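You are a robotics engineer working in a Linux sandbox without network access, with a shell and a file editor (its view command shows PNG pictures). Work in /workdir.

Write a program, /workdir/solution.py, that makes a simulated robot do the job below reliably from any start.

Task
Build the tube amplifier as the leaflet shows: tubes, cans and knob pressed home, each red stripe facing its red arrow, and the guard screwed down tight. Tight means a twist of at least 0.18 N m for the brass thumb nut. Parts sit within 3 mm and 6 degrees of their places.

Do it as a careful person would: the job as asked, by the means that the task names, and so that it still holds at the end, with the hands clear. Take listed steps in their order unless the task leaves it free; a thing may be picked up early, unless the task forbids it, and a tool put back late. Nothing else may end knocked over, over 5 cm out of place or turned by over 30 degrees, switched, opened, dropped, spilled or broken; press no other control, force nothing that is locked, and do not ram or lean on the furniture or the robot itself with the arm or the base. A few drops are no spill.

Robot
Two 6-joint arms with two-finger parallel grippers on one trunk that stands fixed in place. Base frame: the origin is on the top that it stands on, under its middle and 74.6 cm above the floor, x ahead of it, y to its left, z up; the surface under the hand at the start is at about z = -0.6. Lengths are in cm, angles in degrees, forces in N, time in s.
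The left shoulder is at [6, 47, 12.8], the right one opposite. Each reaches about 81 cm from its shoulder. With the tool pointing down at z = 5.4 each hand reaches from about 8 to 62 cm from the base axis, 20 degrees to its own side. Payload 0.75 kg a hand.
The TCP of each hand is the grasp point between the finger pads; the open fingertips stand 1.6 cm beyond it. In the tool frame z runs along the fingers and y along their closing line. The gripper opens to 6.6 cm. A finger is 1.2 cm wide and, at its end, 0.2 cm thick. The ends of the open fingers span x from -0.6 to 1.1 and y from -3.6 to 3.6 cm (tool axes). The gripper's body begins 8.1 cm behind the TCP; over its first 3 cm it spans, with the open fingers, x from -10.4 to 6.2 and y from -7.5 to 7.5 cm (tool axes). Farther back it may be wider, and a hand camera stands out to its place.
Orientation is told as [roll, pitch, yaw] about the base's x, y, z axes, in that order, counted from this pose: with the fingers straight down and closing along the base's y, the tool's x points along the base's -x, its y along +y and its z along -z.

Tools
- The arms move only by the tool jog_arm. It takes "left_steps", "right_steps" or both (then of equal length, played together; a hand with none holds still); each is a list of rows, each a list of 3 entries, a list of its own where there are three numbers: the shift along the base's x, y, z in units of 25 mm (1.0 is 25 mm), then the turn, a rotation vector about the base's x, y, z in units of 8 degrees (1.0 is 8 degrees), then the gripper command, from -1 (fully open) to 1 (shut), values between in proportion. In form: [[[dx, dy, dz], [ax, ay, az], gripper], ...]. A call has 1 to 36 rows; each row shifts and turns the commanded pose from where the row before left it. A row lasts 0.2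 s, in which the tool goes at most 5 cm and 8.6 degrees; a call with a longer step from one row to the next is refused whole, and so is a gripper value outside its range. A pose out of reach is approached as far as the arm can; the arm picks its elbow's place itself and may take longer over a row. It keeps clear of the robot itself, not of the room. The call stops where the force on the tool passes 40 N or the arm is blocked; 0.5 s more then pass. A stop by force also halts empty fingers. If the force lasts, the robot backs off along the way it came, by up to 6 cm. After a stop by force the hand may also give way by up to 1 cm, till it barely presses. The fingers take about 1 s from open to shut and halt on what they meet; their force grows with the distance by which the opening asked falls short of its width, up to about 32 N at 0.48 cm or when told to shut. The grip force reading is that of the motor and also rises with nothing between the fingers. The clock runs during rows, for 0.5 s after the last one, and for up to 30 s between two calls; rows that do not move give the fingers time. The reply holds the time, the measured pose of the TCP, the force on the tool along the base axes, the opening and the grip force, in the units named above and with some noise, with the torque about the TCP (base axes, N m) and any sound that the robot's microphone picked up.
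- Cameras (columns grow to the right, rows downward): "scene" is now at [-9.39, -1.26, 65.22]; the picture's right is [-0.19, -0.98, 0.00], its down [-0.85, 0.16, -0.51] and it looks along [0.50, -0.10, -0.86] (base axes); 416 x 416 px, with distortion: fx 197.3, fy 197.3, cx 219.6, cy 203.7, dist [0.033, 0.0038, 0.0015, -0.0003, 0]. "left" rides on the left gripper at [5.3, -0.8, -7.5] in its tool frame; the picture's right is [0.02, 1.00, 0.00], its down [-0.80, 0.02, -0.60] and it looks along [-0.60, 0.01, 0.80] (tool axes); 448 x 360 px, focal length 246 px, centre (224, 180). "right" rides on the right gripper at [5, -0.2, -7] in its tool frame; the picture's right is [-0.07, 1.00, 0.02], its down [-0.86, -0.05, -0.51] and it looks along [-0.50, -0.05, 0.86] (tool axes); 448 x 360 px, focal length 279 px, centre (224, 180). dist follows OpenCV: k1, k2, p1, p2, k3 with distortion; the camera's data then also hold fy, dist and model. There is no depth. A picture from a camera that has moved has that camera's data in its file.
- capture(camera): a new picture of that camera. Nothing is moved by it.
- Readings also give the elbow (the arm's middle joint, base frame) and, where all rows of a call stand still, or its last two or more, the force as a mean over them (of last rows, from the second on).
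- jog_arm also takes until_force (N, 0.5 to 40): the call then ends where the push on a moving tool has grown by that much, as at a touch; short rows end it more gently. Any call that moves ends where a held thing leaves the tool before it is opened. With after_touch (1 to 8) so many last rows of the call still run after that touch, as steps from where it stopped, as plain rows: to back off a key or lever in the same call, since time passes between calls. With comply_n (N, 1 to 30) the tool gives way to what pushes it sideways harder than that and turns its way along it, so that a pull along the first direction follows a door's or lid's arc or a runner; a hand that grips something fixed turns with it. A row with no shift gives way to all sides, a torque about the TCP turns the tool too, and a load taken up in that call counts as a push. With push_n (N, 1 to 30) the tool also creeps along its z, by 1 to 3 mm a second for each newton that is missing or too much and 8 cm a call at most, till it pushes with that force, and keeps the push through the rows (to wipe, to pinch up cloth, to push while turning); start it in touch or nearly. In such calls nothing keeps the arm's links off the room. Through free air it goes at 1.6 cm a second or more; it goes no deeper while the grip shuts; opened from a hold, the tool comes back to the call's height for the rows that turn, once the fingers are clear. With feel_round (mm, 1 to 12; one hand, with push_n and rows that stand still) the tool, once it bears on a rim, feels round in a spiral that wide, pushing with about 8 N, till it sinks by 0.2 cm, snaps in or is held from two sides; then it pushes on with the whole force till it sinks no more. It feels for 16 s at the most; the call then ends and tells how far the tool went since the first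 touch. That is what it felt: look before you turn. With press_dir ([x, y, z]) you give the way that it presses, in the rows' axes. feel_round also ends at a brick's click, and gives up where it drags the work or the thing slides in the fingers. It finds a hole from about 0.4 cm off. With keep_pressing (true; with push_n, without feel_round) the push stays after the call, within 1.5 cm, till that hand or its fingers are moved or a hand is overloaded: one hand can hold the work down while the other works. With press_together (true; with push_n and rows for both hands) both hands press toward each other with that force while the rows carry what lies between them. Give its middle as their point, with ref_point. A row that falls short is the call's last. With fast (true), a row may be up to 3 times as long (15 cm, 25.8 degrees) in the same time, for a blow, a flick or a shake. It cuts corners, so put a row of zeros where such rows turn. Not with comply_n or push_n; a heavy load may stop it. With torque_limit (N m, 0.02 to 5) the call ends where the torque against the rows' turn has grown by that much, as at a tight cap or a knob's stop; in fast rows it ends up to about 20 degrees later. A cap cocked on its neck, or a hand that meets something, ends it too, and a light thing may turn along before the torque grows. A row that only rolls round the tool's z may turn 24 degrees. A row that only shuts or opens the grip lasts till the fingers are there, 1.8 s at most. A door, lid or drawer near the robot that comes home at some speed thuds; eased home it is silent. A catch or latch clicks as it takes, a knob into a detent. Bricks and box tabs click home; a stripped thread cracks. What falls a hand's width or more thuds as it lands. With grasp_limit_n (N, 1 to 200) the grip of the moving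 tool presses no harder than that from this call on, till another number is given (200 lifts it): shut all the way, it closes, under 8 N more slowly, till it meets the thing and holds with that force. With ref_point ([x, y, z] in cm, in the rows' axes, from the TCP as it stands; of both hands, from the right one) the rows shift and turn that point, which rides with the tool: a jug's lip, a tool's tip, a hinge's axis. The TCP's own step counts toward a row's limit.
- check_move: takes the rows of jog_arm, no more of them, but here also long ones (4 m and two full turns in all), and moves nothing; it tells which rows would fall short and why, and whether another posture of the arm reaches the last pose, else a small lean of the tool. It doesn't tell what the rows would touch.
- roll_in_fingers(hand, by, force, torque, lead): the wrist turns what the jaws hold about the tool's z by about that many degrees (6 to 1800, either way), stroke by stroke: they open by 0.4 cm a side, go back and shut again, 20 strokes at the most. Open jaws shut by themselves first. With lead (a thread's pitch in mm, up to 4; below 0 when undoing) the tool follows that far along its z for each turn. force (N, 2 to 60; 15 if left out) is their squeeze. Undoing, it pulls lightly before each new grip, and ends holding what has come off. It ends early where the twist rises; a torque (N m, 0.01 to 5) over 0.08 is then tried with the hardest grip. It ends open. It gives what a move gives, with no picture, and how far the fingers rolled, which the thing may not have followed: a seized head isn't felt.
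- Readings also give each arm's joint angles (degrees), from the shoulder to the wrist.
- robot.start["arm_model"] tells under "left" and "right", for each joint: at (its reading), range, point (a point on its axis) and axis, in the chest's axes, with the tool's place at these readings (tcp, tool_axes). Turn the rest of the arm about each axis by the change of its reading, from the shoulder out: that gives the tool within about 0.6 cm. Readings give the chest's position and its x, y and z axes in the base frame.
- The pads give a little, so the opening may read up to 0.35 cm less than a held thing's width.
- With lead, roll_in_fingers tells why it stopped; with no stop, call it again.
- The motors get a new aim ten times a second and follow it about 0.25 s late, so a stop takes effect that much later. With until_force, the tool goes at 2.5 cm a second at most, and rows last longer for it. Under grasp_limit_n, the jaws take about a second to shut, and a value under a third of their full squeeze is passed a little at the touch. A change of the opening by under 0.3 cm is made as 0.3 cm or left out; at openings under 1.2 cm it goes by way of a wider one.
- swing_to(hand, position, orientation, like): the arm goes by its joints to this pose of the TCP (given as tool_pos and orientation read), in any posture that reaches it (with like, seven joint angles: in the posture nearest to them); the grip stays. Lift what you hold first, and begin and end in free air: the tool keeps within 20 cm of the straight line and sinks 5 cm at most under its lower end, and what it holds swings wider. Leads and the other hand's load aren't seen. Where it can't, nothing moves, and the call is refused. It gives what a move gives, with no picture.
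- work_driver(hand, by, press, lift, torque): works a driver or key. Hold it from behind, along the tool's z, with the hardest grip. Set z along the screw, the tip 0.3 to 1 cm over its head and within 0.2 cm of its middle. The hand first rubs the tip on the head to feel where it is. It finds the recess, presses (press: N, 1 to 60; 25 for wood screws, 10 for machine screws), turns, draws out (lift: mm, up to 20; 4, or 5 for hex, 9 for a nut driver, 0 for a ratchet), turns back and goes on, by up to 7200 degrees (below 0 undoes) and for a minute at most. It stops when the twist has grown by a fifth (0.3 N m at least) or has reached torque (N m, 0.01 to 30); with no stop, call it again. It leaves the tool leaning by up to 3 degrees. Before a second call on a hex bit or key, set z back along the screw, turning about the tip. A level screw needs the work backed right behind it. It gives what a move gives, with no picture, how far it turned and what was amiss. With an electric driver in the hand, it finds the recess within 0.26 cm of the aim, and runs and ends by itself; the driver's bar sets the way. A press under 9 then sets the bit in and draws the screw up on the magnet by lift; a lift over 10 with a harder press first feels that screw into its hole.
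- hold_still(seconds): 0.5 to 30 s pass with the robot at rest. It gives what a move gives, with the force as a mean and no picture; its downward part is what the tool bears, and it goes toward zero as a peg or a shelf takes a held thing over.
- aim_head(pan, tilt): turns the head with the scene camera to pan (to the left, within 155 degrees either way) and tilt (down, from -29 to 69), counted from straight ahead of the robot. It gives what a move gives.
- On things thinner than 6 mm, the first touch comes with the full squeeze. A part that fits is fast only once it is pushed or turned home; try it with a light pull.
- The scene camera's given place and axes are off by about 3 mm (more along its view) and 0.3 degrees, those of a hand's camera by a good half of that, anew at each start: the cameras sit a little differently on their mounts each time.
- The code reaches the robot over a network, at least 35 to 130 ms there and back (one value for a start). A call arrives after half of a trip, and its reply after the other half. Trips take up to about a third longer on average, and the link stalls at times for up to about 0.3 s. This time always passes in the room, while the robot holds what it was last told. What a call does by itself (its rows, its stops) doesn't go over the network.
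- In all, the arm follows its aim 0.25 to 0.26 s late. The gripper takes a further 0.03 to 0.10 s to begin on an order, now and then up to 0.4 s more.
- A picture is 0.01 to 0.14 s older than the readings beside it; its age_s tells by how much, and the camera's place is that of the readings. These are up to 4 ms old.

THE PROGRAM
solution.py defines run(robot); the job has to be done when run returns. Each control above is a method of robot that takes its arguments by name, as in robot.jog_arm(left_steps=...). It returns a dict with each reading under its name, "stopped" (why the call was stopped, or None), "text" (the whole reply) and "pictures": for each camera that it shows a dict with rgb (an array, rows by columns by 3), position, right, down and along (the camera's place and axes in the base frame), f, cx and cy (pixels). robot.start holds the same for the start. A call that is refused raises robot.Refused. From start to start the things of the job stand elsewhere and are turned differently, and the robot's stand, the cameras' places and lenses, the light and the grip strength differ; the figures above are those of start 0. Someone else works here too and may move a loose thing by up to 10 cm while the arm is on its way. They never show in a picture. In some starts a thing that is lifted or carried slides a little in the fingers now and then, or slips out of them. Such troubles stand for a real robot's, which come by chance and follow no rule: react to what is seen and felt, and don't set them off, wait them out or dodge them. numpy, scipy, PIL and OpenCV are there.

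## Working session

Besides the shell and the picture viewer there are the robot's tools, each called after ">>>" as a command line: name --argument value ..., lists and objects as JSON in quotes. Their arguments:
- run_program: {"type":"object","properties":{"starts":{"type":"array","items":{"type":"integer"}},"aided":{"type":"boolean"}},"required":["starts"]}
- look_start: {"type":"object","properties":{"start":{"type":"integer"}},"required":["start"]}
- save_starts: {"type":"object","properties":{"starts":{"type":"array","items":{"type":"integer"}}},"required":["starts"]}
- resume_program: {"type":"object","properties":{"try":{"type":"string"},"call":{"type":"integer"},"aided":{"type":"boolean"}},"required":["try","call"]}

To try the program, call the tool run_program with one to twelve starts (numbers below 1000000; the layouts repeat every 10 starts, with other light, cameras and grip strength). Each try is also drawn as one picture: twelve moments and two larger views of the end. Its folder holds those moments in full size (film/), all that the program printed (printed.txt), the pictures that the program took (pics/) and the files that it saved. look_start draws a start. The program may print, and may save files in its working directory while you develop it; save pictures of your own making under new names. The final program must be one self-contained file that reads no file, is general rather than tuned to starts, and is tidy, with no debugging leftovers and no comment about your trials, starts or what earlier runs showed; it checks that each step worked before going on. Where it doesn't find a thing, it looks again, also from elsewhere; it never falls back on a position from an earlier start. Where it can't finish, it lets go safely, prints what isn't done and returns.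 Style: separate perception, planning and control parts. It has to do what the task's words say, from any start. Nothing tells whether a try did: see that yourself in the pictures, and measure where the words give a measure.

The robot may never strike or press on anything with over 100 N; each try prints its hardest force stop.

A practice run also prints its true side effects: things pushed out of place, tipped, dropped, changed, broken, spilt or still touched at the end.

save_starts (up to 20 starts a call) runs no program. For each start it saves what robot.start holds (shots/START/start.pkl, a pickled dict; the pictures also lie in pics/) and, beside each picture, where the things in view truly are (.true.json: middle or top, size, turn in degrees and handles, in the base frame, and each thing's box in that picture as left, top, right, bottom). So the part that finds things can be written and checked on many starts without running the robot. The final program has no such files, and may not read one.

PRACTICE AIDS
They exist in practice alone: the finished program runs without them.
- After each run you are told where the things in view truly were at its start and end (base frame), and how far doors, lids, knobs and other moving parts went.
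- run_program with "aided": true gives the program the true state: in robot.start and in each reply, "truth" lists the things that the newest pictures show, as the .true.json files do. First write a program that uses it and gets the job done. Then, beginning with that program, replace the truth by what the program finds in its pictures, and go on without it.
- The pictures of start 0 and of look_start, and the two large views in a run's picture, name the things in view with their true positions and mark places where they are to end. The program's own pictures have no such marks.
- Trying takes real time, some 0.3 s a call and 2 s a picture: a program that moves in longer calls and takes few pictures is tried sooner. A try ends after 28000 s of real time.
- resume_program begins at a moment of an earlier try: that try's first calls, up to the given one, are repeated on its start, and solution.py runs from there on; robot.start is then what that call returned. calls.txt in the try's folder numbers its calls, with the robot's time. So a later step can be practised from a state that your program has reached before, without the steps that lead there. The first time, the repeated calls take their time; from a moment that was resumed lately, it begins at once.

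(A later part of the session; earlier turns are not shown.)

```bash
cd /workdir; cat src/60_control.py src/62_rig.py
```

```text
# ======================================================================================
# Control: moving the soft arms accurately
# ======================================================================================

class Arm:
    """Drives one arm along joint paths, making up for the sag and the friction of its joints."""

    STIFFNESS = np.radians([43.0, 265.0, 227.0, 10.6, 37.0, 10.4])     # N m for a degree
    FRICTION = np.array([0.13, 0.50, 0.37, 0.07, 0.16, 0.11])          # degrees
    FRICTION_BY_LOAD = np.array([0.0, 0.075, 0.0, 0.25, 0.2, 0.0])     # degrees for a N m
    SAG = np.array([0.0, 0.26, 0.25, 0.0, 0.04, 0.0])
    SAG_BY_LOAD = np.array([0.0, 0.184, 0.0, 0.52, 0.39, 0.0])
    DRAG = 4.0                                                         # N by which the shoulder's friction is in doubt
    LEEWAY = np.array([0.08, 0.0, 0.08, 0.2, 0.2, 0.3])                # degrees
    SHOULDER, ROLL = np.eye(6)[[1, 5]]

    def __init__(self, robot, hand):
        self.robot, self.hand = robot, hand
        self.kinematics = Kinematics(hand, robot.start)
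        self.load = self.grip = None     # the part in the fingers, and the tool's pose in its frame
        self.snapped = False             # something has been heard to snap in
        self.read(robot.start)
        picture = robot.start["pictures"].get(hand) or robot.capture(camera=hand)["pictures"][hand]
        self.colour_gains = np.ones(3)
        self.given_mount = inverse(self.kinematics.tool(self.motors)) @ camera_pose(picture)
        self.mount = self.given_mount
        self.sense = np.zeros(6)         # the way in which each joint last moved
        self.course = self.q             # the joint angles last aimed at
        self.strain = None               # while the tool bears on something: how far the aim lies beyond them
        self.asked_opening = self.opening
        self.at_rest = True

    def read(self, reply):
        """Takes the motor angles that best agree with the rounded readings of joints and tool."""
        motors = np.delete(np.array(reply[self.hand + "_joint angles"], float), 2)
        attitude = Rotation.from_euler("xyz", reply[self.hand + "_orientation"], degrees=True)
        tool = self.kinematics.tool(motors)
        spin = attitude * Rotation.from_matrix(np.diag([-1.0, 1.0, -1.0]) @ tool[:3, :3].T)
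        weights = np.repeat([1 / 0.01, 1 / np.radians(0.03)], 3)
        errors = np.r_[reply[self.hand + "_tool_pos"] - origin(tool), spin.as_rotvec()] * weights
        rows = np.radians(self.kinematics.jacobian(motors)) * weights[:, None]
        self.motors = motors + np.linalg.solve(rows.T @ rows + np.eye(6) / 0.03 ** 2, rows.T @ errors)
        self.opening = reply[self.hand + "_opening"]
        self.torque = np.array(reply[self.hand + "_ft_torque"])
        self.snapped |= "snap" in str(reply.get("heard"))
        self.reply = reply  #dev
        if self.load:
            self.load.pose = self.pose @ inverse(self.grip)
            if self.opening < 0.8:
                part, self.load = self.load, None
                raise Setback(f"the {part.kind.name} has slipped from the {self.hand} hand", part)

    def hold(self, part):
        """Notes that the part, at its present pose, rides with the tool."""
        self.load, self.grip = part, inverse(part.pose) @ self.pose

    @property
    def q(self):
        return self.motors + self.kinematics.offset

    @property
    def pose(self):
        return self.kinematics.tool(self.q)

    def camera(self, q):
        return self.kinematics.tool(q) @ self.mount

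    def aim(self, q, sense):
        """The motor aim under which joints that move in this sense come to rest at q."""
        load = self.kinematics.weight_torques(q)
        return (q - self.kinematics.offset - self.SAG - self.SAG_BY_LOAD * load
                + sense * (self.FRICTION + self.FRICTION_BY_LOAD * np.abs(load)))

    def rows(self, aims):
        poses = self.kinematics.tool(np.array(aims))
        shifts = np.diff(origin(poses), axis=0) / 2.5
        turns = untwist(poses[1:] @ inverse(poses[:-1]))[:, 3:] / 8.0
        grip = float(np.clip(1 - 2 * self.asked_opening / FULL_OPENING, -1, 1))
        return [[a.tolist(), b.tolist(), grip] for a, b in zip(shifts, turns)]

    def admits(self, tools):
        """Whether the robot would let the arm go through these tool poses."""
        stations = self.kinematics.joints(np.array(tools)) - self.kinematics.offset
        rows = self.rows([*np.linspace(self.motors, stations[0], 8), *stations[1:]])
        return "fall short" not in self.robot.check_move(**{self.hand + "_steps": rows})["text"]

    def send(self, aims, **options):
        """Jogs from the first aim through the others. Returns False if the robot cut the move short."""
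        rows = []
        for step, spin, grip in self.rows(aims):
            pieces = int(max(norm(step) / 1.9, norm(spin) / 1.03)) + 1
            rows += [[np.divide(step, pieces).tolist(), np.divide(spin, pieces).tolist(), grip]] * pieces
        for first in range(0, len(rows), 36):
            reply = self.robot.jog_arm(**{self.hand + "_steps": rows[first:first + 36]}, **options)
            stopped = reply["stopped"] or "out of reach" in reply["text"]
            if stopped:
                self.sense, self.strain = np.zeros(6), None
            self.read(reply)
            if stopped:
                return False
        return True

    def paced(self, knots, speed):
        """One set of joint angles for each row, easing in and out, at `speed` cm a row at most."""
        dense = np.concatenate([np.linspace(a, b, 24, endpoint=False) for a, b in zip(knots, knots[1:])]
                               + [knots[-1:]])
        poses = self.kinematics.tool(dense)
        steps = untwist(inverse(poses[:-1]) @ poses[1:])
        lengths = np.maximum.reduce([norm(steps[:, :3]), norm(steps[:, 3:]) / 1.8,
                                     np.abs(np.diff(dense, axis=0)).max(1) / 2.2])
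        way = np.r_[0, np.cumsum(lengths + 1e-9)]
        count = int(np.ceil(way[-1] / speed + (1.3 if way[-1] > speed / 2 else 0)))
        shares = np.minimum.reduce([np.ones(count), 0.6 * np.arange(1, count + 1), 0.37 * np.arange(count, 0, -1)])
        stations = np.cumsum(shares) / shares.sum() * way[-1]
        return np.column_stack([np.interp(stations, way, angles) for angles in dense.T])

    def follow(self, waypoints, speed=3.5, rest=0, strain=None, **options):
        """Goes through joint waypoints, then stays for `rest` rows.

        A move with a strain is one in touch with something: the motors' aim ends so far beyond the
        last waypoint, and the next move starts from that aim.
        """
        start, former = (self.q, np.zeros(6)) if self.strain is None else (self.course, self.strain)
        path = np.array([start, *self.paced(np.array([start, *waypoints]), speed)])
        senses = [self.sense]
        for change in np.diff(path, axis=0):
            senses.append(np.where(np.abs(change) > 0.004, np.sign(change), senses[-1]))
        strains = np.linspace(former, np.zeros(6) if strain is None else strain, len(path))
        aims = list(self.aim(path, np.array(senses)) + strains)
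        self.sense, self.course, self.strain, self.at_rest = senses[-1], path[-1], strain, rest >= 3
        return self.send(aims + aims[-1:] * rest, **options)

    def glide(self, target, speed=1.0, rest=0):
        """Goes straight to a tool pose."""
        self.relax()
        step = untwist(inverse(self.pose) @ target)
        count = int(np.ceil(max(norm(step[:3]), norm(step[3:]) / 3) + 1e-6))
        path = self.kinematics.joints(self.pose @ twist(np.outer(np.arange(1, count + 1) / count, step)))
        if (self.kinematics.slack(path).min() < -3 or np.abs(np.diff([self.q, *path], axis=0)).max() > 40
                or not self.follow(path, speed, rest)):
            raise Setback(f"the {self.hand} arm could not go straight to its goal")

    def back_off(self):
        """Draws the tool back along its fingers, or lifts it where the joints do not allow that."""
        poses = self.pose @ shift(z=-np.arange(5.5, 2.9, -0.5))
        within = self.kinematics.slack(self.kinematics.joints(poses)) > -1
        if within.any():
            self.glide(poses[np.argmax(within)], speed=1.2)
        else:
            self.rise(3.5)

    def lifted(self, q, height):
        """The joint angles at which the shoulder alone has raised the tool by the height."""
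        return q + self.SHOULDER * height / np.radians(self.kinematics.jacobian(q)[2, 1])

    def above(self, tool, height):
        """The pose from which a dip by the height leads to a tool pose."""
        return self.kinematics.tool(self.lifted(self.kinematics.joints(tool), height))

    def rise(self, height):
        self.relax()
        self.follow([self.lifted(self.q, height)], 0.5, 2)

    def dip(self, travel, force, firm=False):
        """Lowers the tool by the shoulder alone, step by step, till it has gone so far, bears down with
        the force, or something snaps in. A firm dip holds the other joints against what pushes the tool
        aside. Returns whether the tool has met something; it then goes on bearing down."""
        self.relax()
        start, floor = self.q, origin(self.pose)[2] - travel
        give = -self.kinematics.jacobian(start)[2] / 100 / self.STIFFNESS     # degrees for a newton
        stride = (self.lifted(start, -0.25) - start)[1] / give[1]
        aimed, push, idle, stay = 0.0, 0.0, None, np.zeros(6)
        trace = []  #dev
        top = self.pose  #dev
        while origin(self.pose)[2] > floor + 0.1 and push < force and not self.snapped:
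            step = min(stride + 0.3 * push, force - push + 1.0, 6.0)
            aimed += step
            strain = (stay + give * (push + step / 2 * (push > 1))) * (1 - self.SHOULDER)
            if not self.follow([start + self.SHOULDER * give * aimed], 0.3, 2, strain):
                return True
            went = (self.q - start)[1] / give[1]
            if idle is None and went > 0.2 * stride:
                idle = np.clip(aimed - went, -self.DRAG, self.DRAG)
            push = max(aimed - went - (self.DRAG if idle is None else idle), 0.0)
            miss = start - self.q
            stay = np.clip(stay + 0.7 * firm * (miss - np.clip(miss, -self.LEEWAY, self.LEEWAY)), -2.5, 2.5)
            trace.append(f"{push:.0f}:{100 * origin(top - self.pose)[2]:.0f}/{100 * norm(origin(self.pose - self.kinematics.tool(start - self.SHOULDER * miss))[:2]):.0f}")  #dev
        log("    dip", *trace[-10:], "snap" * self.snapped, "i", idle and round(idle), np.round(self.reply[self.hand + "_force"]))  #dev
        return push >= force or self.snapped

    def rock(self, forces):
        """While the tool bears down, pushes it sideways with each of these forces in turn."""
        if self.strain is not None:
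            gives = self.kinematics.jacobian(self.q)[:3] / 100 / self.STIFFNESS
            aims = self.aim(self.course, self.sense) + self.strain + np.pad(forces, ((1, 1), (0, 0))) @ gives
            self.send([aim for a, b in zip(aims, aims[1:]) for aim in np.linspace(a, b, 4)])

    def roll(self, angle, speed=4.4, **options):
        """Turns the last joint alone by an angle, clockwise as seen along the fingers. Returns False if
        the robot cut the turn short."""
        start, strain = (self.q, np.zeros(6)) if self.strain is None else (self.course, self.strain)
        return self.follow([start + self.ROLL * self.kinematics.side * angle], speed, 2, strain, **options)

    def twist(self):
        """What the last joint's turns have built up since the arm was last relaxed, in N m."""
        return 0.0 if self.strain is None else self.kinematics.side * (self.course - self.q)[5] * self.STIFFNESS[5]

    def relax(self):
        """Takes the aim back to where the tool is, so that it presses no more."""
        if self.strain is not None:
            aims = np.linspace(self.aim(self.course, self.sense) + self.strain, self.aim(self.q, 0), 4)
            self.sense, self.strain = np.zeros(6), None
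            self.send([*aims, aims[-1]])

    def settle(self, target, point=np.zeros(3), tolerance=0.05, tries=6):
        """Creeps till a point of the tool is within the tolerance of where the target pose has it."""
        for _ in range(tries):
            miss = apply(target, point) - apply(self.pose, point)
            lean = untwist(target @ inverse(self.pose))[3:]
            if norm(miss * [1, 1, 0.3]) < tolerance and norm(lean) < 0.5 + 4 * tolerance:
                return
            self.follow([self.q + self.nudge(miss, lean, apply(self.pose, point))], rest=3)

    def nudge(self, miss, lean, point):
        """A small change of the joints that corrects the tool, reversing as few of them as it can."""
        jacobian = self.kinematics.jacobian(self.q, point)
        weights = np.array([1, 1, 0.3, 0.12, 0.12, 0.12])
        rows = np.vstack([np.radians(jacobian[:3]), jacobian[3:]]) * weights[:, None]
        wanted = np.r_[miss, lean] * weights
        options = []
        for moving in itertools.product((0.0, 1.0), repeat=6):
            used = rows * moving
            change = np.linalg.solve(used.T @ used + 1e-3 * np.eye(6), used.T @ wanted)
            doubt = moving * (0.02 + 0.15 * self.FRICTION * (change * self.sense <= 0))
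            options.append((np.sum((used @ change - wanted) ** 2) + np.sum((rows * doubt) ** 2), change))
        return min(options, key=lambda option: option[0])[1]

    def set_opening(self, opening, **options):
        self.asked_opening = opening
        self.at_rest = True
        return self.send([self.motors] * 3, **options)

    def look(self):
        """A picture from the hand's camera, with the arm at rest."""
        if not self.at_rest:
            self.read(self.robot.hold_still(seconds=0.6))
            self.at_rest = True
        picture = self.robot.capture(camera=self.hand)["pictures"][self.hand]
        return View(picture, self.camera(self.q), self.colour_gains)
class Rig:
    """Both arms, moved clear of the work and of each other."""

    def __init__(self, robot):
        self.robot = robot
        self.arms = {hand: Arm(robot, hand) for hand in HANDS}
        self.world = None
        self.unexplored = []

    def other(self, arm):
        return next(other for other in self.arms.values() if other is not arm)

    def holder(self):
        return next((arm for arm in self.arms.values() if arm.load), None)

    def space(self, arm):
        other = self.other(arm)
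        solids = self.world.obstacles(arm.load) + self.unexplored + arm_solids(other.kinematics, other.q)
        load = arm.load and carry(inverse(arm.grip), self.world.balls_of(arm.load))
        return Space(arm.kinematics, solids, max(arm.opening, arm.asked_opening), load)

    def travel(self, arm, goal):
        """Takes an arm to joint angles on a free way."""
        for _ in range(3):
            way = self.space(arm).route(arm.q, goal)
            if way is None:
                break
            if arm.follow(way, rest=3) and np.abs(arm.q - goal).max() < 3:
                return
        raise Setback(f"the {arm.hand} arm found no free way")

    def reach(self, arm, tool):
        self.travel(arm, arm.kinematics.joints(tool))

    def park(self, arm):
        if np.abs(arm.q - PARKED).max() > 3:
            self.travel(arm, PARKED)
```

```bash
cd /workdir; cat src/70_lookout.py src/80_handling.py
```

```text
# ======================================================================================
# Perception in motion: taking the cameras to where they see
# ======================================================================================

class Lookout:
    """Keeps the world up to date."""

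    WORK_MIDDLE, WORK_REACH = (33.0, 0.0), (26.0, 68.0)

    def __init__(self, rig):
        self.rig = rig
        self.world = self.calibration = None

    def look(self, arm):
        """A view from a hand, in which the fingers and the other arm are ruled out."""
        view, other = arm.look(), self.rig.other(arm)
        for hand, side in itertools.product((arm, other), (-1, 1)):
            corners = apply(hand.pose, finger_corners(hand.opening, side))[:16 if hand is arm else None]
            if view.local(corners)[:, 2].min() > 0.5:
                view.blank(corners, 5)
        view.screens = arm_solids(other.kinematics, other.q)[:3] + [PALM.moved(other.pose)]
        return view

    def overview(self, pan=0.0, tilt=56.0):
        self.rig.robot.aim_head(pan=pan, tilt=tilt)
        picture = self.rig.robot.capture(camera="scene")["pictures"]["scene"]
        return View(picture, camera_pose(picture))

    def find_work(self):
        """Finds the chassis with the head's camera and calibrates both arms on it."""
        rig = self.rig
        rig.unexplored = [box([-100, -150, -10], [150, 150, 13]), box([58, -150, 0], [150, 150, 31])]
        for pan, tilt in ((0, 56), (15, 50), (-15, 62)):
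            scene = self.overview(pan, tilt)
            for chassis in rough_poses(scene, CHASSIS, 0.96, [40, 0, 5.5], (20, 45), 10)[:3]:
                board = rough_poses(scene, BOARD, 0.96, origin(chassis) - 5 * Z, (18, 18), 4)[0]
                self.world = rig.world = World(0.96, chassis, board)
                self.calibration = Calibration(rig.arms, self.world)
                arms = sorted(rig.arms.values(), key=lambda arm: norm(arm.kinematics.shoulder - origin(chassis)))
                if all(self.calibrate(arm) for arm in arms):
                    return
        raise Setback("the chassis was not found")

    def calibrate(self, arm, wanted=6):
        """Looks at the chassis from postures that differ widely. False if it does not show."""
        world = self.world
        q, _ = self.rig.space(arm).viewpoints(arm.mount, origin(world.chassis) + Z, [22, 29, 36], [5, 25, 40, 52])
        q = q[(np.abs(q[:, 3]) < 85) & (np.abs(q[:, 5]) < 140)]
        postures = [q[np.argmin(effort(q - np.median(q, 0)))]]
        while len(postures) < wanted + 3:
            postures.append(q[np.argmax(np.min([effort(q - other) for other in postures], 0))])
        gains, misses = [], 0
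        while len(gains) < wanted and misses < (4 if gains else 2):
            choice = np.argmin(effort(np.array(postures[:wanted - len(gains) if gains else 1]) - arm.q))
            self.rig.travel(arm, postures.pop(choice))
            view = self.look(arm)
            fit = find_chassis_near(view, world.scale, world.chassis)
            if fit.support < 0.65 or fit.count < 100:
                misses += 1
                continue
            self.calibration.add(arm, arm.motors, view, CHASSIS, fit)
            self.calibration.solve()
            gains.append(colour_gains(view, world.scale, fit.pose))
        if gains:
            arm.colour_gains = np.median(gains, 0)
        self.rig.park(arm)
        return len(gains) >= wanted - 1

    def sweep(self, arm, points, needs, rng):
        """Takes pictures till each point has been seen as often as it needs, or no posture helps."""
        space, lens = self.rig.space(arm), self.look(arm)
        own = points[norm(points - arm.kinematics.shoulder) < 62]
        q = np.concatenate([rng.permutation(space.viewpoints(arm.mount, target * [1, 1, 0] + 3 * Z, [27, 31],
                                                             [rng.uniform(8, 30)])[0])[:40]
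                            for target in rng.permutation(own)[:40]])
        cameras = arm.camera(q)
        rays = points - origin(cameras)[:, None]
        worth = (sample(lens.clear, lens.pixels(apply(lens.pose @ inverse(cameras), points)))
                 * np.clip((48 - norm(rays)) / 10, 0, 1) * np.clip(-5 * unit(rays)[..., 2] - 3, 0, 1))
        for solid in self.world.screens()[:2] + STAND:
            worth *= [~solid.hides(points, eye) for eye in origin(cameras)]
        shots = []
        while (gains := np.minimum(worth, needs) @ needs).max() > 18:
            best = np.argmax(gains / (1.0 + effort(q - arm.q)))
            self.rig.travel(arm, q[best])
            shots.append((arm, arm.motors, self.look(arm)))
            needs -= np.minimum(worth[best], needs)
            worth[norm(origin(cameras) - origin(cameras[best])) < 8] *= 0.3
        return shots

    def survey(self):
        """Views of the whole work top. They also refine the calibration."""
        world = self.world
        points = free_spots(world, self.WORK_MIDDLE, self.WORK_REACH, spacing=4.0)
        points = np.concatenate([points + 1.5 * Z, points[::2] + PILLAR.length * Z])
        needs = np.where(world.placed(BOARD.levels(), world.board)[1].distance(points * [1, 1, 0]) < 12, 2.0, 0.7)
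        rng = np.random.default_rng(len(self.calibration.sightings))
        shots = []
        for arm in self.rig.arms.values():
            own = (points[:, 1] * arm.kinematics.side < 4)
            shots += self.sweep(arm, points[own], needs[own], rng)
            self.rig.park(arm)
        views = [view for _, _, view in shots]
        board, screens = fit_board(world, views).pose, world.screens()
        for arm, motors, view in shots:
            for shape, pose, hiding in ((BOARD, board, screens), (CHASSIS, world.chassis, screens[6:])):
                if len(visible_edges(shape, world.scale, pose, view, hiding).points) > 40:
                    fit = fit_shape(shape, world.scale, pose, [view], [0.5] * 6, (8, 6, 4, 3, 2), hiding)
                    if fit.support > 0.7:
                        self.calibration.add(arm, motors, view, shape, fit)
        self.calibration.solve()
        for arm, motors, view in shots:
            view.pose = arm.camera(motors + arm.kinematics.offset)
        return views

    def find_parts(self):
        """Surveys the work top anew and finds the parts that are not in their seats."""
        world = self.world
        views = self.survey()
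        world.parts = [part for part in world.parts if part.seat]
        wanted = [seat.kind for seat in SEATS if not world.occupant(seat)]
        spots = free_spots(world, self.WORK_MIDDLE, self.WORK_REACH)
        sights = [sight for kind in dict.fromkeys(wanted) for sight in sights_of(world, kind, views, spots, 12)]
        world.parts += distinct_parts(world, sights, wanted)
        self.rig.unexplored = []
        log("found", [(p.kind.name[:3], origin(p.pose).round().astype(int).tolist(), round(float(p.l), 2)) for p in world.parts if not p.seat])  #dev

    def vantage(self, arm, target, merit, distances=(14, 18, 24, 32), slants=(20, 35, 50, 64, 76)):
        """A view of the target from the side that has the most merit, in a list that is empty if
        the arm cannot get one."""
        space = self.rig.space(arm)
        q, ways = space.viewpoints(arm.mount, target, distances, slants)
        costs = (0.25 * effort(q - arm.q) + 0.25 * effort(q - PARKED) + norm(ways) / 14 - merit(unit(ways))
                 + 0.5 * shortfall(arm.kinematics.slack(q), 0, 15))
        for posture in q[np.argsort(costs)[:30:10]]:
            if space.route(arm.q, posture) is not None:
                self.rig.travel(arm, posture)
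                return [self.look(arm)]
        return []

    def views_round(self, target, count, distances, slants):
        """Views of a place from sides that differ, taken by the nearer arm."""
        arm = min(self.rig.arms.values(), key=lambda arm: norm(arm.kinematics.shoulder - target))
        self.rig.park(self.rig.other(arm))
        views = []

        def novelty(ways):
            return sum(np.minimum(angle_between(ways, view.eye - target), 60) / 25 for view in views)

        for _ in range(count):
            views += self.vantage(arm, target, novelty, distances, slants)
        return views

    def confirm(self, part):
        """Measures a part from close by. False if it is not there."""
        scale, screens = self.world.scale, self.world.screens(part)
        distances = (24, 30) if part.kind is GUARD else (16, 20, 27)
        views = self.views_round(landmarks(part.kind, scale, part.pose)[0], 2, distances, (10, 25, 35, 45))
        if not views:
            return False
        sight = recognise(part.kind, scale, part.pose, views, screens)
        log("  confirm", round(sight.likeness, 2), origin(sight.pose - part.pose), round(angle_between(axis_of(sight.pose), axis_of(part.pose))))  #dev
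        for view in views: show(view, part.kind, sight.pose, "confirm")  #dev
        if sight.likeness < part.kind.doubt:
            return False
        part.pose, part.oriented = sight.pose, False
        self.read_stripe(part, views)
        return True

    def search_near(self, part):
        """Looks for a part round the place where it was last known to be."""
        world = self.world
        world.parts.remove(part)
        place = landmarks(part.kind, world.scale, part.pose)[0]
        place[2] = world.ground(place) + 2
        views = self.views_round(place, 3, (28, 33), (5, 18, 30))
        sights = sights_of(world, part.kind, views, free_spots(world, place, (14, 14)), 6) if views else []
        log("  search", [(round(s.likeness, 2), origin(s.pose).round(1).tolist()) for s in sights[:3]])  #dev
        world.parts += distinct_parts(world, sights, [part.kind])

    def read_stripe(self, part, views):
        """Turns a keyed part's x axis to its stripe, if that shows. Returns how squarely it did."""
        if not part.kind.keyed:
            return 0.0
        bearing, squareness = stripe_bearing(self.world.scale, part.pose, views, self.world.screens(part))
        if squareness > (0.5 if part.oriented and abs(bearing) < 25 else 0.0):
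            part.pose, part.oriented = part.pose @ turn("z", bearing), True
        return squareness

    def drift(self, view):
        """The motion that takes the chassis from where it is known to be to where the view shows it;
        None if it is not near there."""
        world = self.world
        fit = fit_shape(CHASSIS, world.scale, world.chassis, [view], [0.2, 0.2, 0.08, 0.15, 0.15, 0.3], (10, 7, 5, 3, 2),
                        world.screens()[6:])
        log("    chassis", untwist(inverse(world.chassis) @ fit.pose), round(fit.support, 2), fit.count)  #dev
        if fit.count < 40:
            return np.eye(4)
        near = fit.support > 0.6 and norm(origin(fit.pose - world.chassis)) < 0.6
        return fit.pose @ inverse(world.chassis) if near else None

    def find_chassis_again(self, arm):
        """Measures the place of a chassis that may have been moved, with all that sits on it."""
        world, before = self.world, self.world.chassis
        for guess in rough_poses(self.overview(), CHASSIS, world.scale, origin(before), (13, 13), 10)[0], before:
            self.calibration.add_place(guess)
            if self.calibrate(arm, 4):
                break
        for part in world.parts:
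            if part.seat:
                part.pose = world.chassis @ inverse(before) @ part.pose
        log("  chassis again", untwist(inverse(before) @ world.chassis))  #dev

    def watch(self, arm, sides=(Y, -Y)):
        """Views of what an arm holds: its own, and the other hand's from one of the tool's sides."""
        middle = landmarks(arm.load.kind, self.world.scale, arm.load.pose)[0]

        def merit(ways):
            facing = (ways @ arm.pose[:3, :3] @ np.transpose(sides)).max(1)
            return 2 * facing - (ways @ axis_of(arm.load.pose)) ** 2 - self.world.clutter(middle, ways)

        return self.vantage(self.rig.other(arm), middle, merit, slants=(5, 20, 35, 50, 64)) + [self.look(arm)]

    def measure_hold(self, arm, views):
        """Finds how a part sits between the fingers. False if the views leave that in doubt."""
        part, scale = arm.load, self.world.scale
        screens, pads = self.world.screens(part), arm.grip @ shift(FINGER_MIDDLE, 0, 1.0)
        sights = []
        for spread in [0.15, 0.06, 0.15, 0.6, 2, 0.6], [0.5, 0.08, 0.6, 0.8, 12, 0.8]:
            pose = search_pose(part.kind, scale, part.pose, views, spread, pads, screens).pose
            sights.append(Sight(likeness(part.kind, scale, pose, views, screens), part.kind, pose))
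        near, far = sights
        best = far if far.likeness > 1.3 * near.likeness + 0.1 else near
        log("    hold", views[0].index, untwist(inverse(part.pose @ pads) @ best.pose @ pads), round(near.likeness, 2), round(far.likeness, 2), len(views), "err", true_error(arm, part.pose), true_error(arm, best.pose))  #dev
        for view in views: show(view, part.kind, best.pose, "hold")  #dev
        if best.likeness < part.kind.doubt / 2 + 0.06:
            return False
        part.pose = best.pose
        arm.hold(part)
        return True
# ======================================================================================
# Control: picking up, passing on and setting down
# ======================================================================================

def squared_up(kind, pose, tool):
    """The pose that a part takes when flat fingers shut on it."""
    pads = tool @ shift(FINGER_MIDDLE, 0, 0.7)
    local = inverse(pads) @ pose
    spine = 0 if kind is GUARD else 2
    along = local[:3, spine]
    touched = origin(local) - along * (origin(local) @ along)
    turned = twist([0, 0, 0, *np.degrees(np.cross(along, unit(along * [1, 0, 1])))])
    return pads @ shift_by(touched * [1, 0, 1]) @ turned @ shift_by(-touched) @ local


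class Handler:
    """Gets a part into a hand that holds it fit for its seat."""

    def __init__(self, rig, lookout, planner):
        self.rig, self.lookout, self.planner, self.world = rig, lookout, planner, rig.world
        self.misses = []     # tool poses at which the fingers did not get hold of a part

    def approach(self, pick):
        """Takes the open hand in front of a part and looks whether it is still there."""
        _, part, arm, grip, opening = pick
        arm.asked_opening = min(opening, FULL_OPENING)
        self.rig.reach(arm, part.pose @ grip @ Planner.BACK_OFF)
        view, screens, point = self.lookout.look(arm), self.world.screens(part), origin(part.pose @ grip)
        pivot = inverse(part.pose) @ frame(point, point - view.eye, view.pose[:3, 0])
        pose = search_pose(part.kind, self.world.scale, part.pose, [view], [0.2, 0.2, 0.05, 0.5, 0.5, 2], pivot,
                           screens).pose
        seen = likeness(part.kind, self.world.scale, pose, [view], screens) > part.kind.doubt * 0.6
        log("  take: off", untwist(inverse(part.pose @ grip) @ pose @ grip), round(likeness(part.kind, self.world.scale, pose, [view], screens), 2))  #dev
        show(view, part.kind, pose, "take")  #dev
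        if seen:
            part.pose = pose
        return seen

    def grasp(self, pick):
        _, part, arm, grip, _ = pick
        tool = part.pose @ grip
        self.misses.append(tool)
        arm.glide(tool @ shift(z=-2.6), speed=1.5, rest=2)
        arm.settle(tool @ shift(z=-2.6), tolerance=0.12, tries=2)
        arm.glide(tool, speed=0.6, rest=2)
        log("  at", untwist(inverse(tool) @ arm.pose))  #dev
        if norm(origin(arm.pose - tool)) > 0.7:
            raise Setback(f"the fingers did not get round the {part.kind.name}")
        arm.set_opening(0.0)
        log("  shut", arm.opening, arm.reply[arm.hand + "_grip_force"])  #dev
        if abs(arm.opening + 0.2 - self.planner.grips(part.kind).widths.mean()) > 0.5:
            self.let_go(arm, pick.opening)
            raise Setback(f"the fingers did not shut on the {part.kind.name}")
        self.misses.pop()
        part.pose = squared_up(part.kind, part.pose, arm.pose)
        arm.hold(part)

    def let_go(self, arm, opening=None):
        arm.relax()
        arm.load = None
        arm.set_opening(opening or arm.opening + 1.1, grasp_limit_n=200)
        arm.back_off()

    def choose(self, seat):
        """The loose part that is easiest to bring to the seat, confirmed by a close look."""
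        for _ in range(4):
            if not self.world.loose(seat.kind):
                self.lookout.find_parts()
            parts = self.world.loose(seat.kind)
            part = min(parts, key=lambda part: cheapest(self.picks(part, seat)).cost, default=None)
            if part and self.lookout.confirm(part):
                return part
            if part:
                self.lookout.search_near(part)
        raise Setback(f"no {seat.kind.name} was found")

    def picks(self, part, seat):
        """Ways to pick a part up, the best one first; those like an earlier miss come later."""
        def cost(pick):
            unlike = [norm(untwist(inverse(miss) @ part.pose @ pick.grip) / [2, 2, 2, 20, 20, 20]) for miss in self.misses]
            return pick.cost + 2 * np.exp(-np.square(unlike)).sum()

        picks = self.planner.picks(part, self.planner.prospects(part, seat))
        return sorted((pick._replace(cost=cost(pick)) for pick in picks), key=lambda pick: pick.cost)

    def pick_up(self, seat):
        """Lifts a part for the seat; returns the arm that holds it."""
        for last_try in (False, True):
            part = self.choose(seat)
            for pick in self.picks(part, seat)[:150]:
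                self.rig.park(self.rig.other(pick.arm))
                if pick.arm.admits([part.pose @ pick.grip @ Planner.BACK_OFF, part.pose @ pick.grip]):
                    break
            else:
                raise Setback(f"no hand can get at the {part.kind.name}")
            log("  pick", round(pick.cost, 1), pick.arm.hand, desc(pick.grip), round(pick.opening, 1), origin(part.pose))  #dev
            if self.approach(pick) or last_try:
                break
        self.grasp(pick)
        pick.arm.glide(shift(z=3) @ pick.arm.pose)
        return pick.arm

    def pass_on(self, giver, handover):
        """Hands the part to the other arm, which is returned."""
        part, taker = giver.load, self.rig.other(giver)
        log("  pass", round(handover.cost, 1), desc(handover.grip), origin(handover.meeting))  #dev
        self.rig.park(taker)
        self.rig.reach(giver, handover.meeting @ giver.grip)
        if part.kind.slender:
            self.lookout.measure_hold(giver, self.lookout.watch(giver))
        pick = Pick(0, part, taker, handover.grip, giver.opening + 1.6)
        self.approach(pick)
        self.grasp(pick)
        self.let_go(giver)
        self.rig.park(giver)
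        return taker

    def examine(self, arm):
        """Measures how the part sits in the fingers. A keyed one is turned till its stripe faces a camera."""
        part = arm.load
        if not part.kind.slender:
            self.lookout.measure_hold(arm, [self.lookout.look(arm)])
            return
        sides = [Y, -Y]
        for _ in range(6 if part.kind.keyed else 2):
            showing = self.planner.showing(arm, sides)
            if showing.pose is None:
                break
            self.rig.park(self.rig.other(arm))
            self.rig.reach(arm, showing.pose @ arm.grip)
            side = max(sides, key=lambda side: arm.pose[2, :3] @ side)
            views = self.lookout.watch(arm, [side])
            measured = self.lookout.measure_hold(arm, views)
            squareness = self.lookout.read_stripe(part, views)
            arm.hold(part)
            if squareness > 0.75 if part.kind.keyed else measured:
                return
            sides = [arm.grip[0, :3] if part.oriented else (inverse(arm.grip) @ turn("z", 135) @ arm.grip)[:3, :3] @ side]
        if part.kind.keyed and not part.oriented:
            raise Setback(f"the stripe of the {part.kind.name} was not seen")

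    def set_down(self, arm, pose):
        log("  set down", origin(pose))  #dev
        self.rig.park(self.rig.other(arm))
        self.rig.reach(arm, shift(z=2.5) @ pose @ arm.grip)
        arm.glide(shift(z=0.8) @ pose @ arm.grip, rest=2)
        arm.dip(origin(arm.load.pose - pose)[2] + 0.4, 3)
        self.let_go(arm)

    def empty_hands(self):
        arm = self.rig.holder()
        if arm:
            place = cheapest(self.planner.resting_places(arm))
            if place.pose is None:
                raise Setback(f"there is no room to set the {arm.load.kind.name} down")
            self.set_down(arm, place.pose)

    def bring(self, seat):
        """Returns an arm that holds a part so that it can put it into the seat."""
        for _ in range(6):
            arm = self.rig.holder() or self.pick_up(seat)
            if np.isfinite(self.planner.seating(arm, seat).cost):
                self.examine(arm)
            seating = self.planner.seating(arm, seat)
            log("  seating cost", round(seating.cost, 1))  #dev
            if seating.cost < 2.5:
                return arm
            prospects = self.planner.prospects(arm.load, seat)
            handover = self.planner.handover(arm, self.rig.other(arm), prospects)
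            options = [seating, handover]
            if arm.load.kind.squat or np.isinf(cheapest(options).cost):
                options.append(self.planner.setting_down(arm, prospects))
            best = cheapest(options)
            if np.isinf(best.cost):
                break
            if best is seating:
                return arm
            if best is handover:
                self.pass_on(arm, handover)
            else:
                self.set_down(arm, best.pose)
        raise Setback(f"no hold was found for the {seat.name}")
```

```bash
cd /workdir; cat src/85_fitting.py src/90_assembly.py
```

```text
# ======================================================================================
# Control: putting parts into their seats and fastening them
# ======================================================================================

class Fitter:
    TOUCH, FEEL, PUSH, PRESS = 3, 6, 22, 33     # N: a part is let down, felt into its seat, pushed, pressed on its top
    ROCKING = 6.5                               # N sideways, to settle a can level
    SNUG, ENOUGH, TIGHT = 0.15, 0.24, 0.31      # N m
    PITCH = 0.09
    # where the seat is felt for, along and across the finger pads
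    SEARCH = ((0, 0), (0.2, 0), (-0.2, 0), (0.1, 0.17), (-0.1, -0.17), (-0.1, 0.17), (0.1, -0.17), (0.4, 0), (-0.4, 0),
              (0.3, 0.2), (-0.3, 0.2), (-0.3, -0.2), (0.3, -0.2), (0, 0.36), (0, -0.36))

    def __init__(self, handler):
        self.handler = handler
        self.rig, self.lookout, self.planner, self.world = handler.rig, handler.lookout, handler.planner, handler.world

    def line_up(self, arm, seat):
        """Brings the held part over its seat; returns its pose in the seat as this hand sees it."""
        for last_try in (False, True):
            goal = self.planner.seating(arm, seat).pose
            self.rig.park(self.rig.other(arm))
            self.rig.reach(arm, shift(z=seat.entry + 1.8) @ goal @ arm.grip)
            view = self.lookout.look(arm)
            drift = self.lookout.drift(view)
            show(view, [arm.load.kind, CHASSIS], [arm.load.pose, self.world.chassis], "hover")  #dev
            if not seat.kind.slender:
                self.lookout.measure_hold(arm, [view])
            if drift is not None:
                return shift_by(origin(drift @ goal - goal) * [1, 1, 0]) @ goal
            if last_try:
                return goal
            self.rig.park(arm)
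            self.lookout.find_chassis_again(self.rig.other(arm))

    def feel(self, arm, mouth, hover, depth):
        """Lets the held part down toward a tool pose and so far beyond. Returns how far below it it gets."""
        kind = arm.load.kind
        arm.settle(arm.above(mouth, hover), apply(inverse(arm.grip), self.world.scale * kind.leads().mean(0)))
        log("  hover", true_state(arm.robot, arm.load))  #dev
        arm.dip(origin(arm.pose - mouth)[2] + depth, self.TOUCH + 1 if kind is PILLAR else self.FEEL)
        return origin(mouth - arm.pose)[2]

    def find_rim(self, arm, mouth):
        """The tool's pose at the seat's mouth, at the height at which the held part touches the rim.
        A pillar would only tip over the end of its rod, so it is not tried."""
        if arm.load.kind is PILLAR:
            arm.glide(arm.above(mouth, 0.6), speed=0.5, rest=3)
            return mouth
        beside = shift_by(self.planner.roomier_side(arm, mouth, 0.6 * unit(mouth[:3, 1] * [1, 1, 0]))) @ mouth
        arm.glide(arm.above(beside, 0.8), speed=0.5, rest=3)
        return shift(z=-np.clip(self.feel(arm, beside, 0.8, 0.6), -0.7, 0.6)) @ mouth

    def enter(self, arm, seat, goal):
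        """Feels for the place where the held part goes deeper than the seat's rim; returns the way there
        from where the seat was thought to be."""
        mouth = self.find_rim(arm, shift(z=self.world.scale * seat.entry) @ goal @ arm.grip)
        across = unit(mouth[:3, 1] * [1, 1, 0])
        log("  rim", rel(arm, goal)[:3], true_state(arm.robot, arm.load))  #dev
        for along, aside in self.SEARCH:
            offset = shift_by(along * np.cross(across, Z) + aside * across)
            if arm.snapped:
                return offset
            arm.rise(origin(mouth - arm.pose)[2] + 0.55)
            depth = self.feel(arm, offset @ mouth, 0.5, seat.play + 0.2)
            log("  felt", round(depth, 2), rel(arm, goal)[:3], true_state(arm.robot, arm.load))  #dev
            if depth > max(seat.play - 0.35, seat.play / 2):
                if seat.kind is not PILLAR or not self.has_tipped(arm):
                    return offset
                break
        arm.rise(origin(mouth - arm.pose)[2] + 1.5)
        raise Setback(f"the {seat.name} did not go in")

    def has_tipped(self, arm):
        """Looks whether the held part has turned between the fingers since it was last measured."""
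        grip = arm.grip
        arm.relax()
        self.lookout.measure_hold(arm, self.lookout.watch(arm))
        self.rig.park(self.rig.other(arm))
        if angle_between(grip[2, :3], arm.grip[2, :3]) > 5:
            return True
        arm.grip, arm.load.pose = grip, arm.pose @ inverse(grip)
        return False

    def insert(self, arm, seat):
        """Puts the held part into its seat and lets go of it."""
        part, goal = arm.load, self.line_up(arm, seat)
        arm.snapped = False
        felt = self.enter(arm, seat, goal) @ goal
        if origin(part.pose - goal)[2] > 2:
            arm.glide(shift(z=0.9) @ felt @ arm.grip, speed=0.7, rest=2)
        if seat.fastening == "press":
            self.bear_down(arm, part, origin(part.pose - goal)[2] + 0.5, self.PUSH, [X])
        elif seat.fastening == "rest":
            arm.dip(origin(part.pose - goal)[2] + 0.5, self.TOUCH)
        log("  pushed", rel(arm, goal)[:3], true_state(arm.robot, part))  #dev
        arm.load, arm.snapped, part.seat, part.pose = None, False, seat, goal
        self.handler.let_go(arm)
        log("  released", true_state(arm.robot, part))  #dev

    def bear_down(self, arm, part, travel, force, ways):
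        """Pushes a part down till it snaps in. A can, which may snap in askew, is also rocked under the
        load, along these axes of the tool."""
        arm.dip(travel, force, firm=True)
        if part.kind is CAN:
            if arm.snapped:
                part.snapped, arm.snapped = True, False
                arm.dip(0.6, self.PUSH, firm=True)
            log("  unrocked", true_state(arm.robot, part))  #dev
            arm.rock([self.ROCKING * side * unit(arm.pose[:3, :3] @ way * [1, 1, 0])
                      for way in ways for side in (1, -1, 1, -1)])
        part.snapped, arm.snapped = part.snapped or arm.snapped, False

    def secure(self, part):
        """Makes sure that a part in its seat is home, by the means that the seat calls for."""
        means = {"press": self.press_home, "rest": self.rests_well, "screw": self.screw_down}
        part.home = means[part.seat.fastening](part)
        if not part.home:
            raise Setback(f"the {part.seat.name} is not home", part)

    def rests_well(self, part, height=0.6):
        """Looks whether a part stands upright in its seat, less than this height above its place."""
        if not self.lookout.confirm(part) or not self.world.has_entered(part, part.seat):
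            raise Setback(f"the {part.seat.name} is not in its seat", part)
        misfit = self.world.misfit(part, part.seat)
        log("  misfit", np.array(misfit), true_state(self.rig.robot, part))  #dev
        return misfit.above < height and misfit.lean < 4.2

    def press_home(self, part):
        """True once the part has snapped in, or is seen to be home after the hardest press."""
        for _ in range(2):
            if not part.snapped or part.kind is CAN and not self.rests_well(part):
                self.press_top(part)
            else:
                return True
        return self.rests_well(part, 0.6 if part.snapped else 0.25)

    def press_top(self, part):
        """Presses on a part's top with the fingertips."""
        top = self.world.scale * (part.kind.length - (0.15 if part.kind.wires else 0)) * Z
        holds = np.concatenate([turn("z", np.arange(0, 360, 15)) @ grip_pose(top, lean, 0) for lean in range(-30, 31, 5)])
        part.pose = self.world.seat_pose(part.seat)
        pick = self.planner.access(part, holds, 0.8)
        if np.isinf(pick.cost):
            raise Setback(f"no hand can get at the {part.seat.name}")
        arm, tool = pick.arm, part.pose @ pick.grip
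        log("  top", arm.hand, desc(pick.grip))  #dev
        self.rig.park(self.rig.other(arm))
        arm.set_opening(pick.opening)
        self.rig.reach(arm, tool @ shift(z=-2.4))
        tool = self.as_seen(arm, shift(z=0.4) @ tool)
        arm.glide(arm.above(tool, 0.9), speed=0.4, rest=3)
        arm.settle(arm.above(tool, 0.9), FINGER[0, 0] * Z, tolerance=0.08)
        self.bear_down(arm, part, 2.2, self.PUSH + 3 if part.snapped else self.PRESS, [X, Y])
        arm.back_off()
        log("  pressed", true_state(arm.robot, part))  #dev

    def as_seen(self, arm, tool):
        """A tool pose at the chassis, moved to where this hand's camera shows the chassis to be."""
        drift = self.lookout.drift(self.lookout.look(arm))
        if drift is None:
            self.rig.park(arm)
            self.lookout.find_chassis_again(arm)
            raise Setback("the chassis was not in its place")
        return shift_by(origin(drift @ tool - tool) * [1, 1, 0]) @ tool

    def straddle(self, part, turning):
        """Feels the height of a nut's top and puts the open fingers round it. Returns the tool's pose there."""
        _, arm, way, opening = turning
        tool, narrow = arm.kinematics.tool(way[len(way) // 2]), 1.3
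        self.rig.park(self.rig.other(arm))
        arm.set_opening(narrow)
        self.rig.reach(arm, arm.above(tool, 3.3))
        tool = self.as_seen(arm, tool)
        arm.glide(arm.above(tool, 2.3), speed=0.5, rest=3)
        arm.settle(arm.above(tool, 2.3), tolerance=0.1, tries=3)
        arm.dip(origin(arm.pose - tool)[2] - 0.4, self.TOUCH + 1)
        top = apply(self.world.seat_pose(part.seat), self.world.scale * part.kind.length * Z)
        height = apply(arm.pose, finger_corners(narrow, 1)[:4])[:, 2].min() - top[2]
        log("  straddle", arm.hand, len(way), round(angle_between(axis_of(tool), -Z)), round(height, 2), true_state(arm.robot, part))  #dev
        tool = shift(z=np.clip(height, -0.2, 0.9)) @ tool
        arm.rise(0.6)
        arm.set_opening(opening)
        arm.glide(tool, speed=0.5, rest=2)
        return tool

    def tighten(self, arm):
        """Turns the held nut on in small steps. True if it then stands a twist that counts as tight."""
        twists = [0.0] * 3
        arm.relax()
        while len(twists) < 14 and np.mean(twists[-3:]) < self.TIGHT:
            arm.roll(2.2, speed=0.5)
            twists.append((arm.twist() - arm.torque @ axis_of(arm.pose)) / 2)
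        log("      tw", np.array(twists[3:]))  #dev
        return np.mean(twists[-3:]) > self.ENOUGH

    def screw_down(self, part):
        """Runs a nut down its rod, stroke by stroke. True once it has proved tight under two grips in a row."""
        turning = self.planner.turning(part)
        _, arm, way, opening = turning
        first, span, proofs = self.straddle(part, turning), abs(way[-1, 5] - way[0, 5]), 0
        room = max(origin(first - arm.kinematics.tool(way[0]))[2], 0.0) + 0.05
        for turns in np.arange(0, 11, span / 360):
            arm.roll(arm.kinematics.side * (way[0, 5] - arm.q[5]))
            arm.relax()
            tool = shift(z=-min(self.PITCH * turns, room)) @ first
            tool = tool @ turn("z", heading((inverse(tool) @ arm.pose)[:3, 0]))
            arm.settle(tool, (FINGER[0, 0] - 0.5) * Z, tolerance=0.06, tries=3)
            arm.set_opening(0.0)
            if arm.opening < 1.5:
                break
            if proofs or not arm.roll(span, speed=2.2, torque_limit=self.SNUG):
                proofs = proofs + 1 if self.tighten(arm) else 0
            log("    turn", round(turns, 1), round(arm.twist(), 2), origin(arm.pose - tool), true_state(arm.robot, part), arm.robot.ch["yaw"])  #dev
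            arm.relax()
            if proofs == 2:
                break
            arm.set_opening(opening)
        arm.set_opening(opening)
        arm.rise(3.0)
        log("  screwed", true_state(arm.robot, part))  #dev
        return proofs == 2
# ======================================================================================
# The job
# ======================================================================================

class Assembly:
    ATTEMPTS = 6

    def __init__(self, robot):
        self.rig = Rig(robot)
        self.lookout = Lookout(self.rig)
        self.mishaps = Setback, robot.Refused
        self.world = self.handler = self.fitter = None

    def prepare(self):
        for arm in self.rig.arms.values():
            arm.follow([PARKED])
        TAG[0] = "cal"  #dev
        self.lookout.find_work()
        TAG[0] = "survey"  #dev
        self.lookout.find_parts()
        self.world = self.rig.world
        self.handler = Handler(self.rig, self.lookout, Planner(list(self.rig.arms.values()), self.world))
        self.fitter = Fitter(self.handler)

    def fill(self, seat):
        """Gets a part home in this seat, recovering from setbacks."""
        TAG[0] = seat.name; log("==", seat.name, self.rig.robot.n, self.rig.robot.clock, len(_SHOWN))  #dev
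        doubtful = None
        for attempt in range(self.ATTEMPTS):
            try:
                if doubtful:
                    self.trace(doubtful, seat)
                    doubtful = None
                if attempt in (2, 4):
                    self.handler.empty_hands()
                if not self.world.occupant(seat):
                    self.fitter.insert(self.handler.bring(seat), seat)
                return self.fitter.secure(self.world.occupant(seat))
            except self.mishaps as mishap:
                print(f"{seat.name}: {mishap}")
                log("SETBACK", self.rig.robot.n, len(_SHOWN), mishap, [f.name for f in traceback.extract_tb(mishap.__traceback__)][1:])  #dev
                doubtful = getattr(mishap, "part", None) or doubtful
        raise Setback(f"the {seat.name} could not be fitted")

    def trace(self, part, seat):
        """Finds out what has become of a part that was meant for the seat."""
        world = self.world
        if part not in world.parts:
            return
        if norm(origin(part.pose - world.seat_pose(seat))[:2]) < 1.5:
            part.pose = world.seat_pose(seat)
            if self.lookout.confirm(part):
                part.seat = seat if world.has_entered(part, seat) else None
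                return
        self.lookout.search_near(part)

    def withdraw(self):
        """Sets down what is still held and takes both hands away from the work."""
        steps = [self.handler.empty_hands] if self.handler else []
        steps += [lambda arm=arm: self.rig.park(arm) for arm in self.rig.arms.values() if self.rig.world]
        for step in steps:
            try:
                step()
            except self.mishaps as mishap:
                print(f"While withdrawing: {mishap}")

    def unfinished(self):
        done = [part.seat for part in self.world.parts if part.home] if self.world else []
        return [seat.name for seat in SEATS if not any(seat is other for other in done)]


def run(robot):
    assembly = Assembly(robot)
    try:
        assembly.prepare()
        for seat in SEATS:
            assembly.fill(seat)
    except assembly.mishaps as mishap:
        print(f"Giving up: {mishap}")
    assembly.withdraw()
    unfinished = assembly.unfinished()
    print("Not done: " + ", ".join(unfinished) if unfinished else "The amplifier is built.")
```

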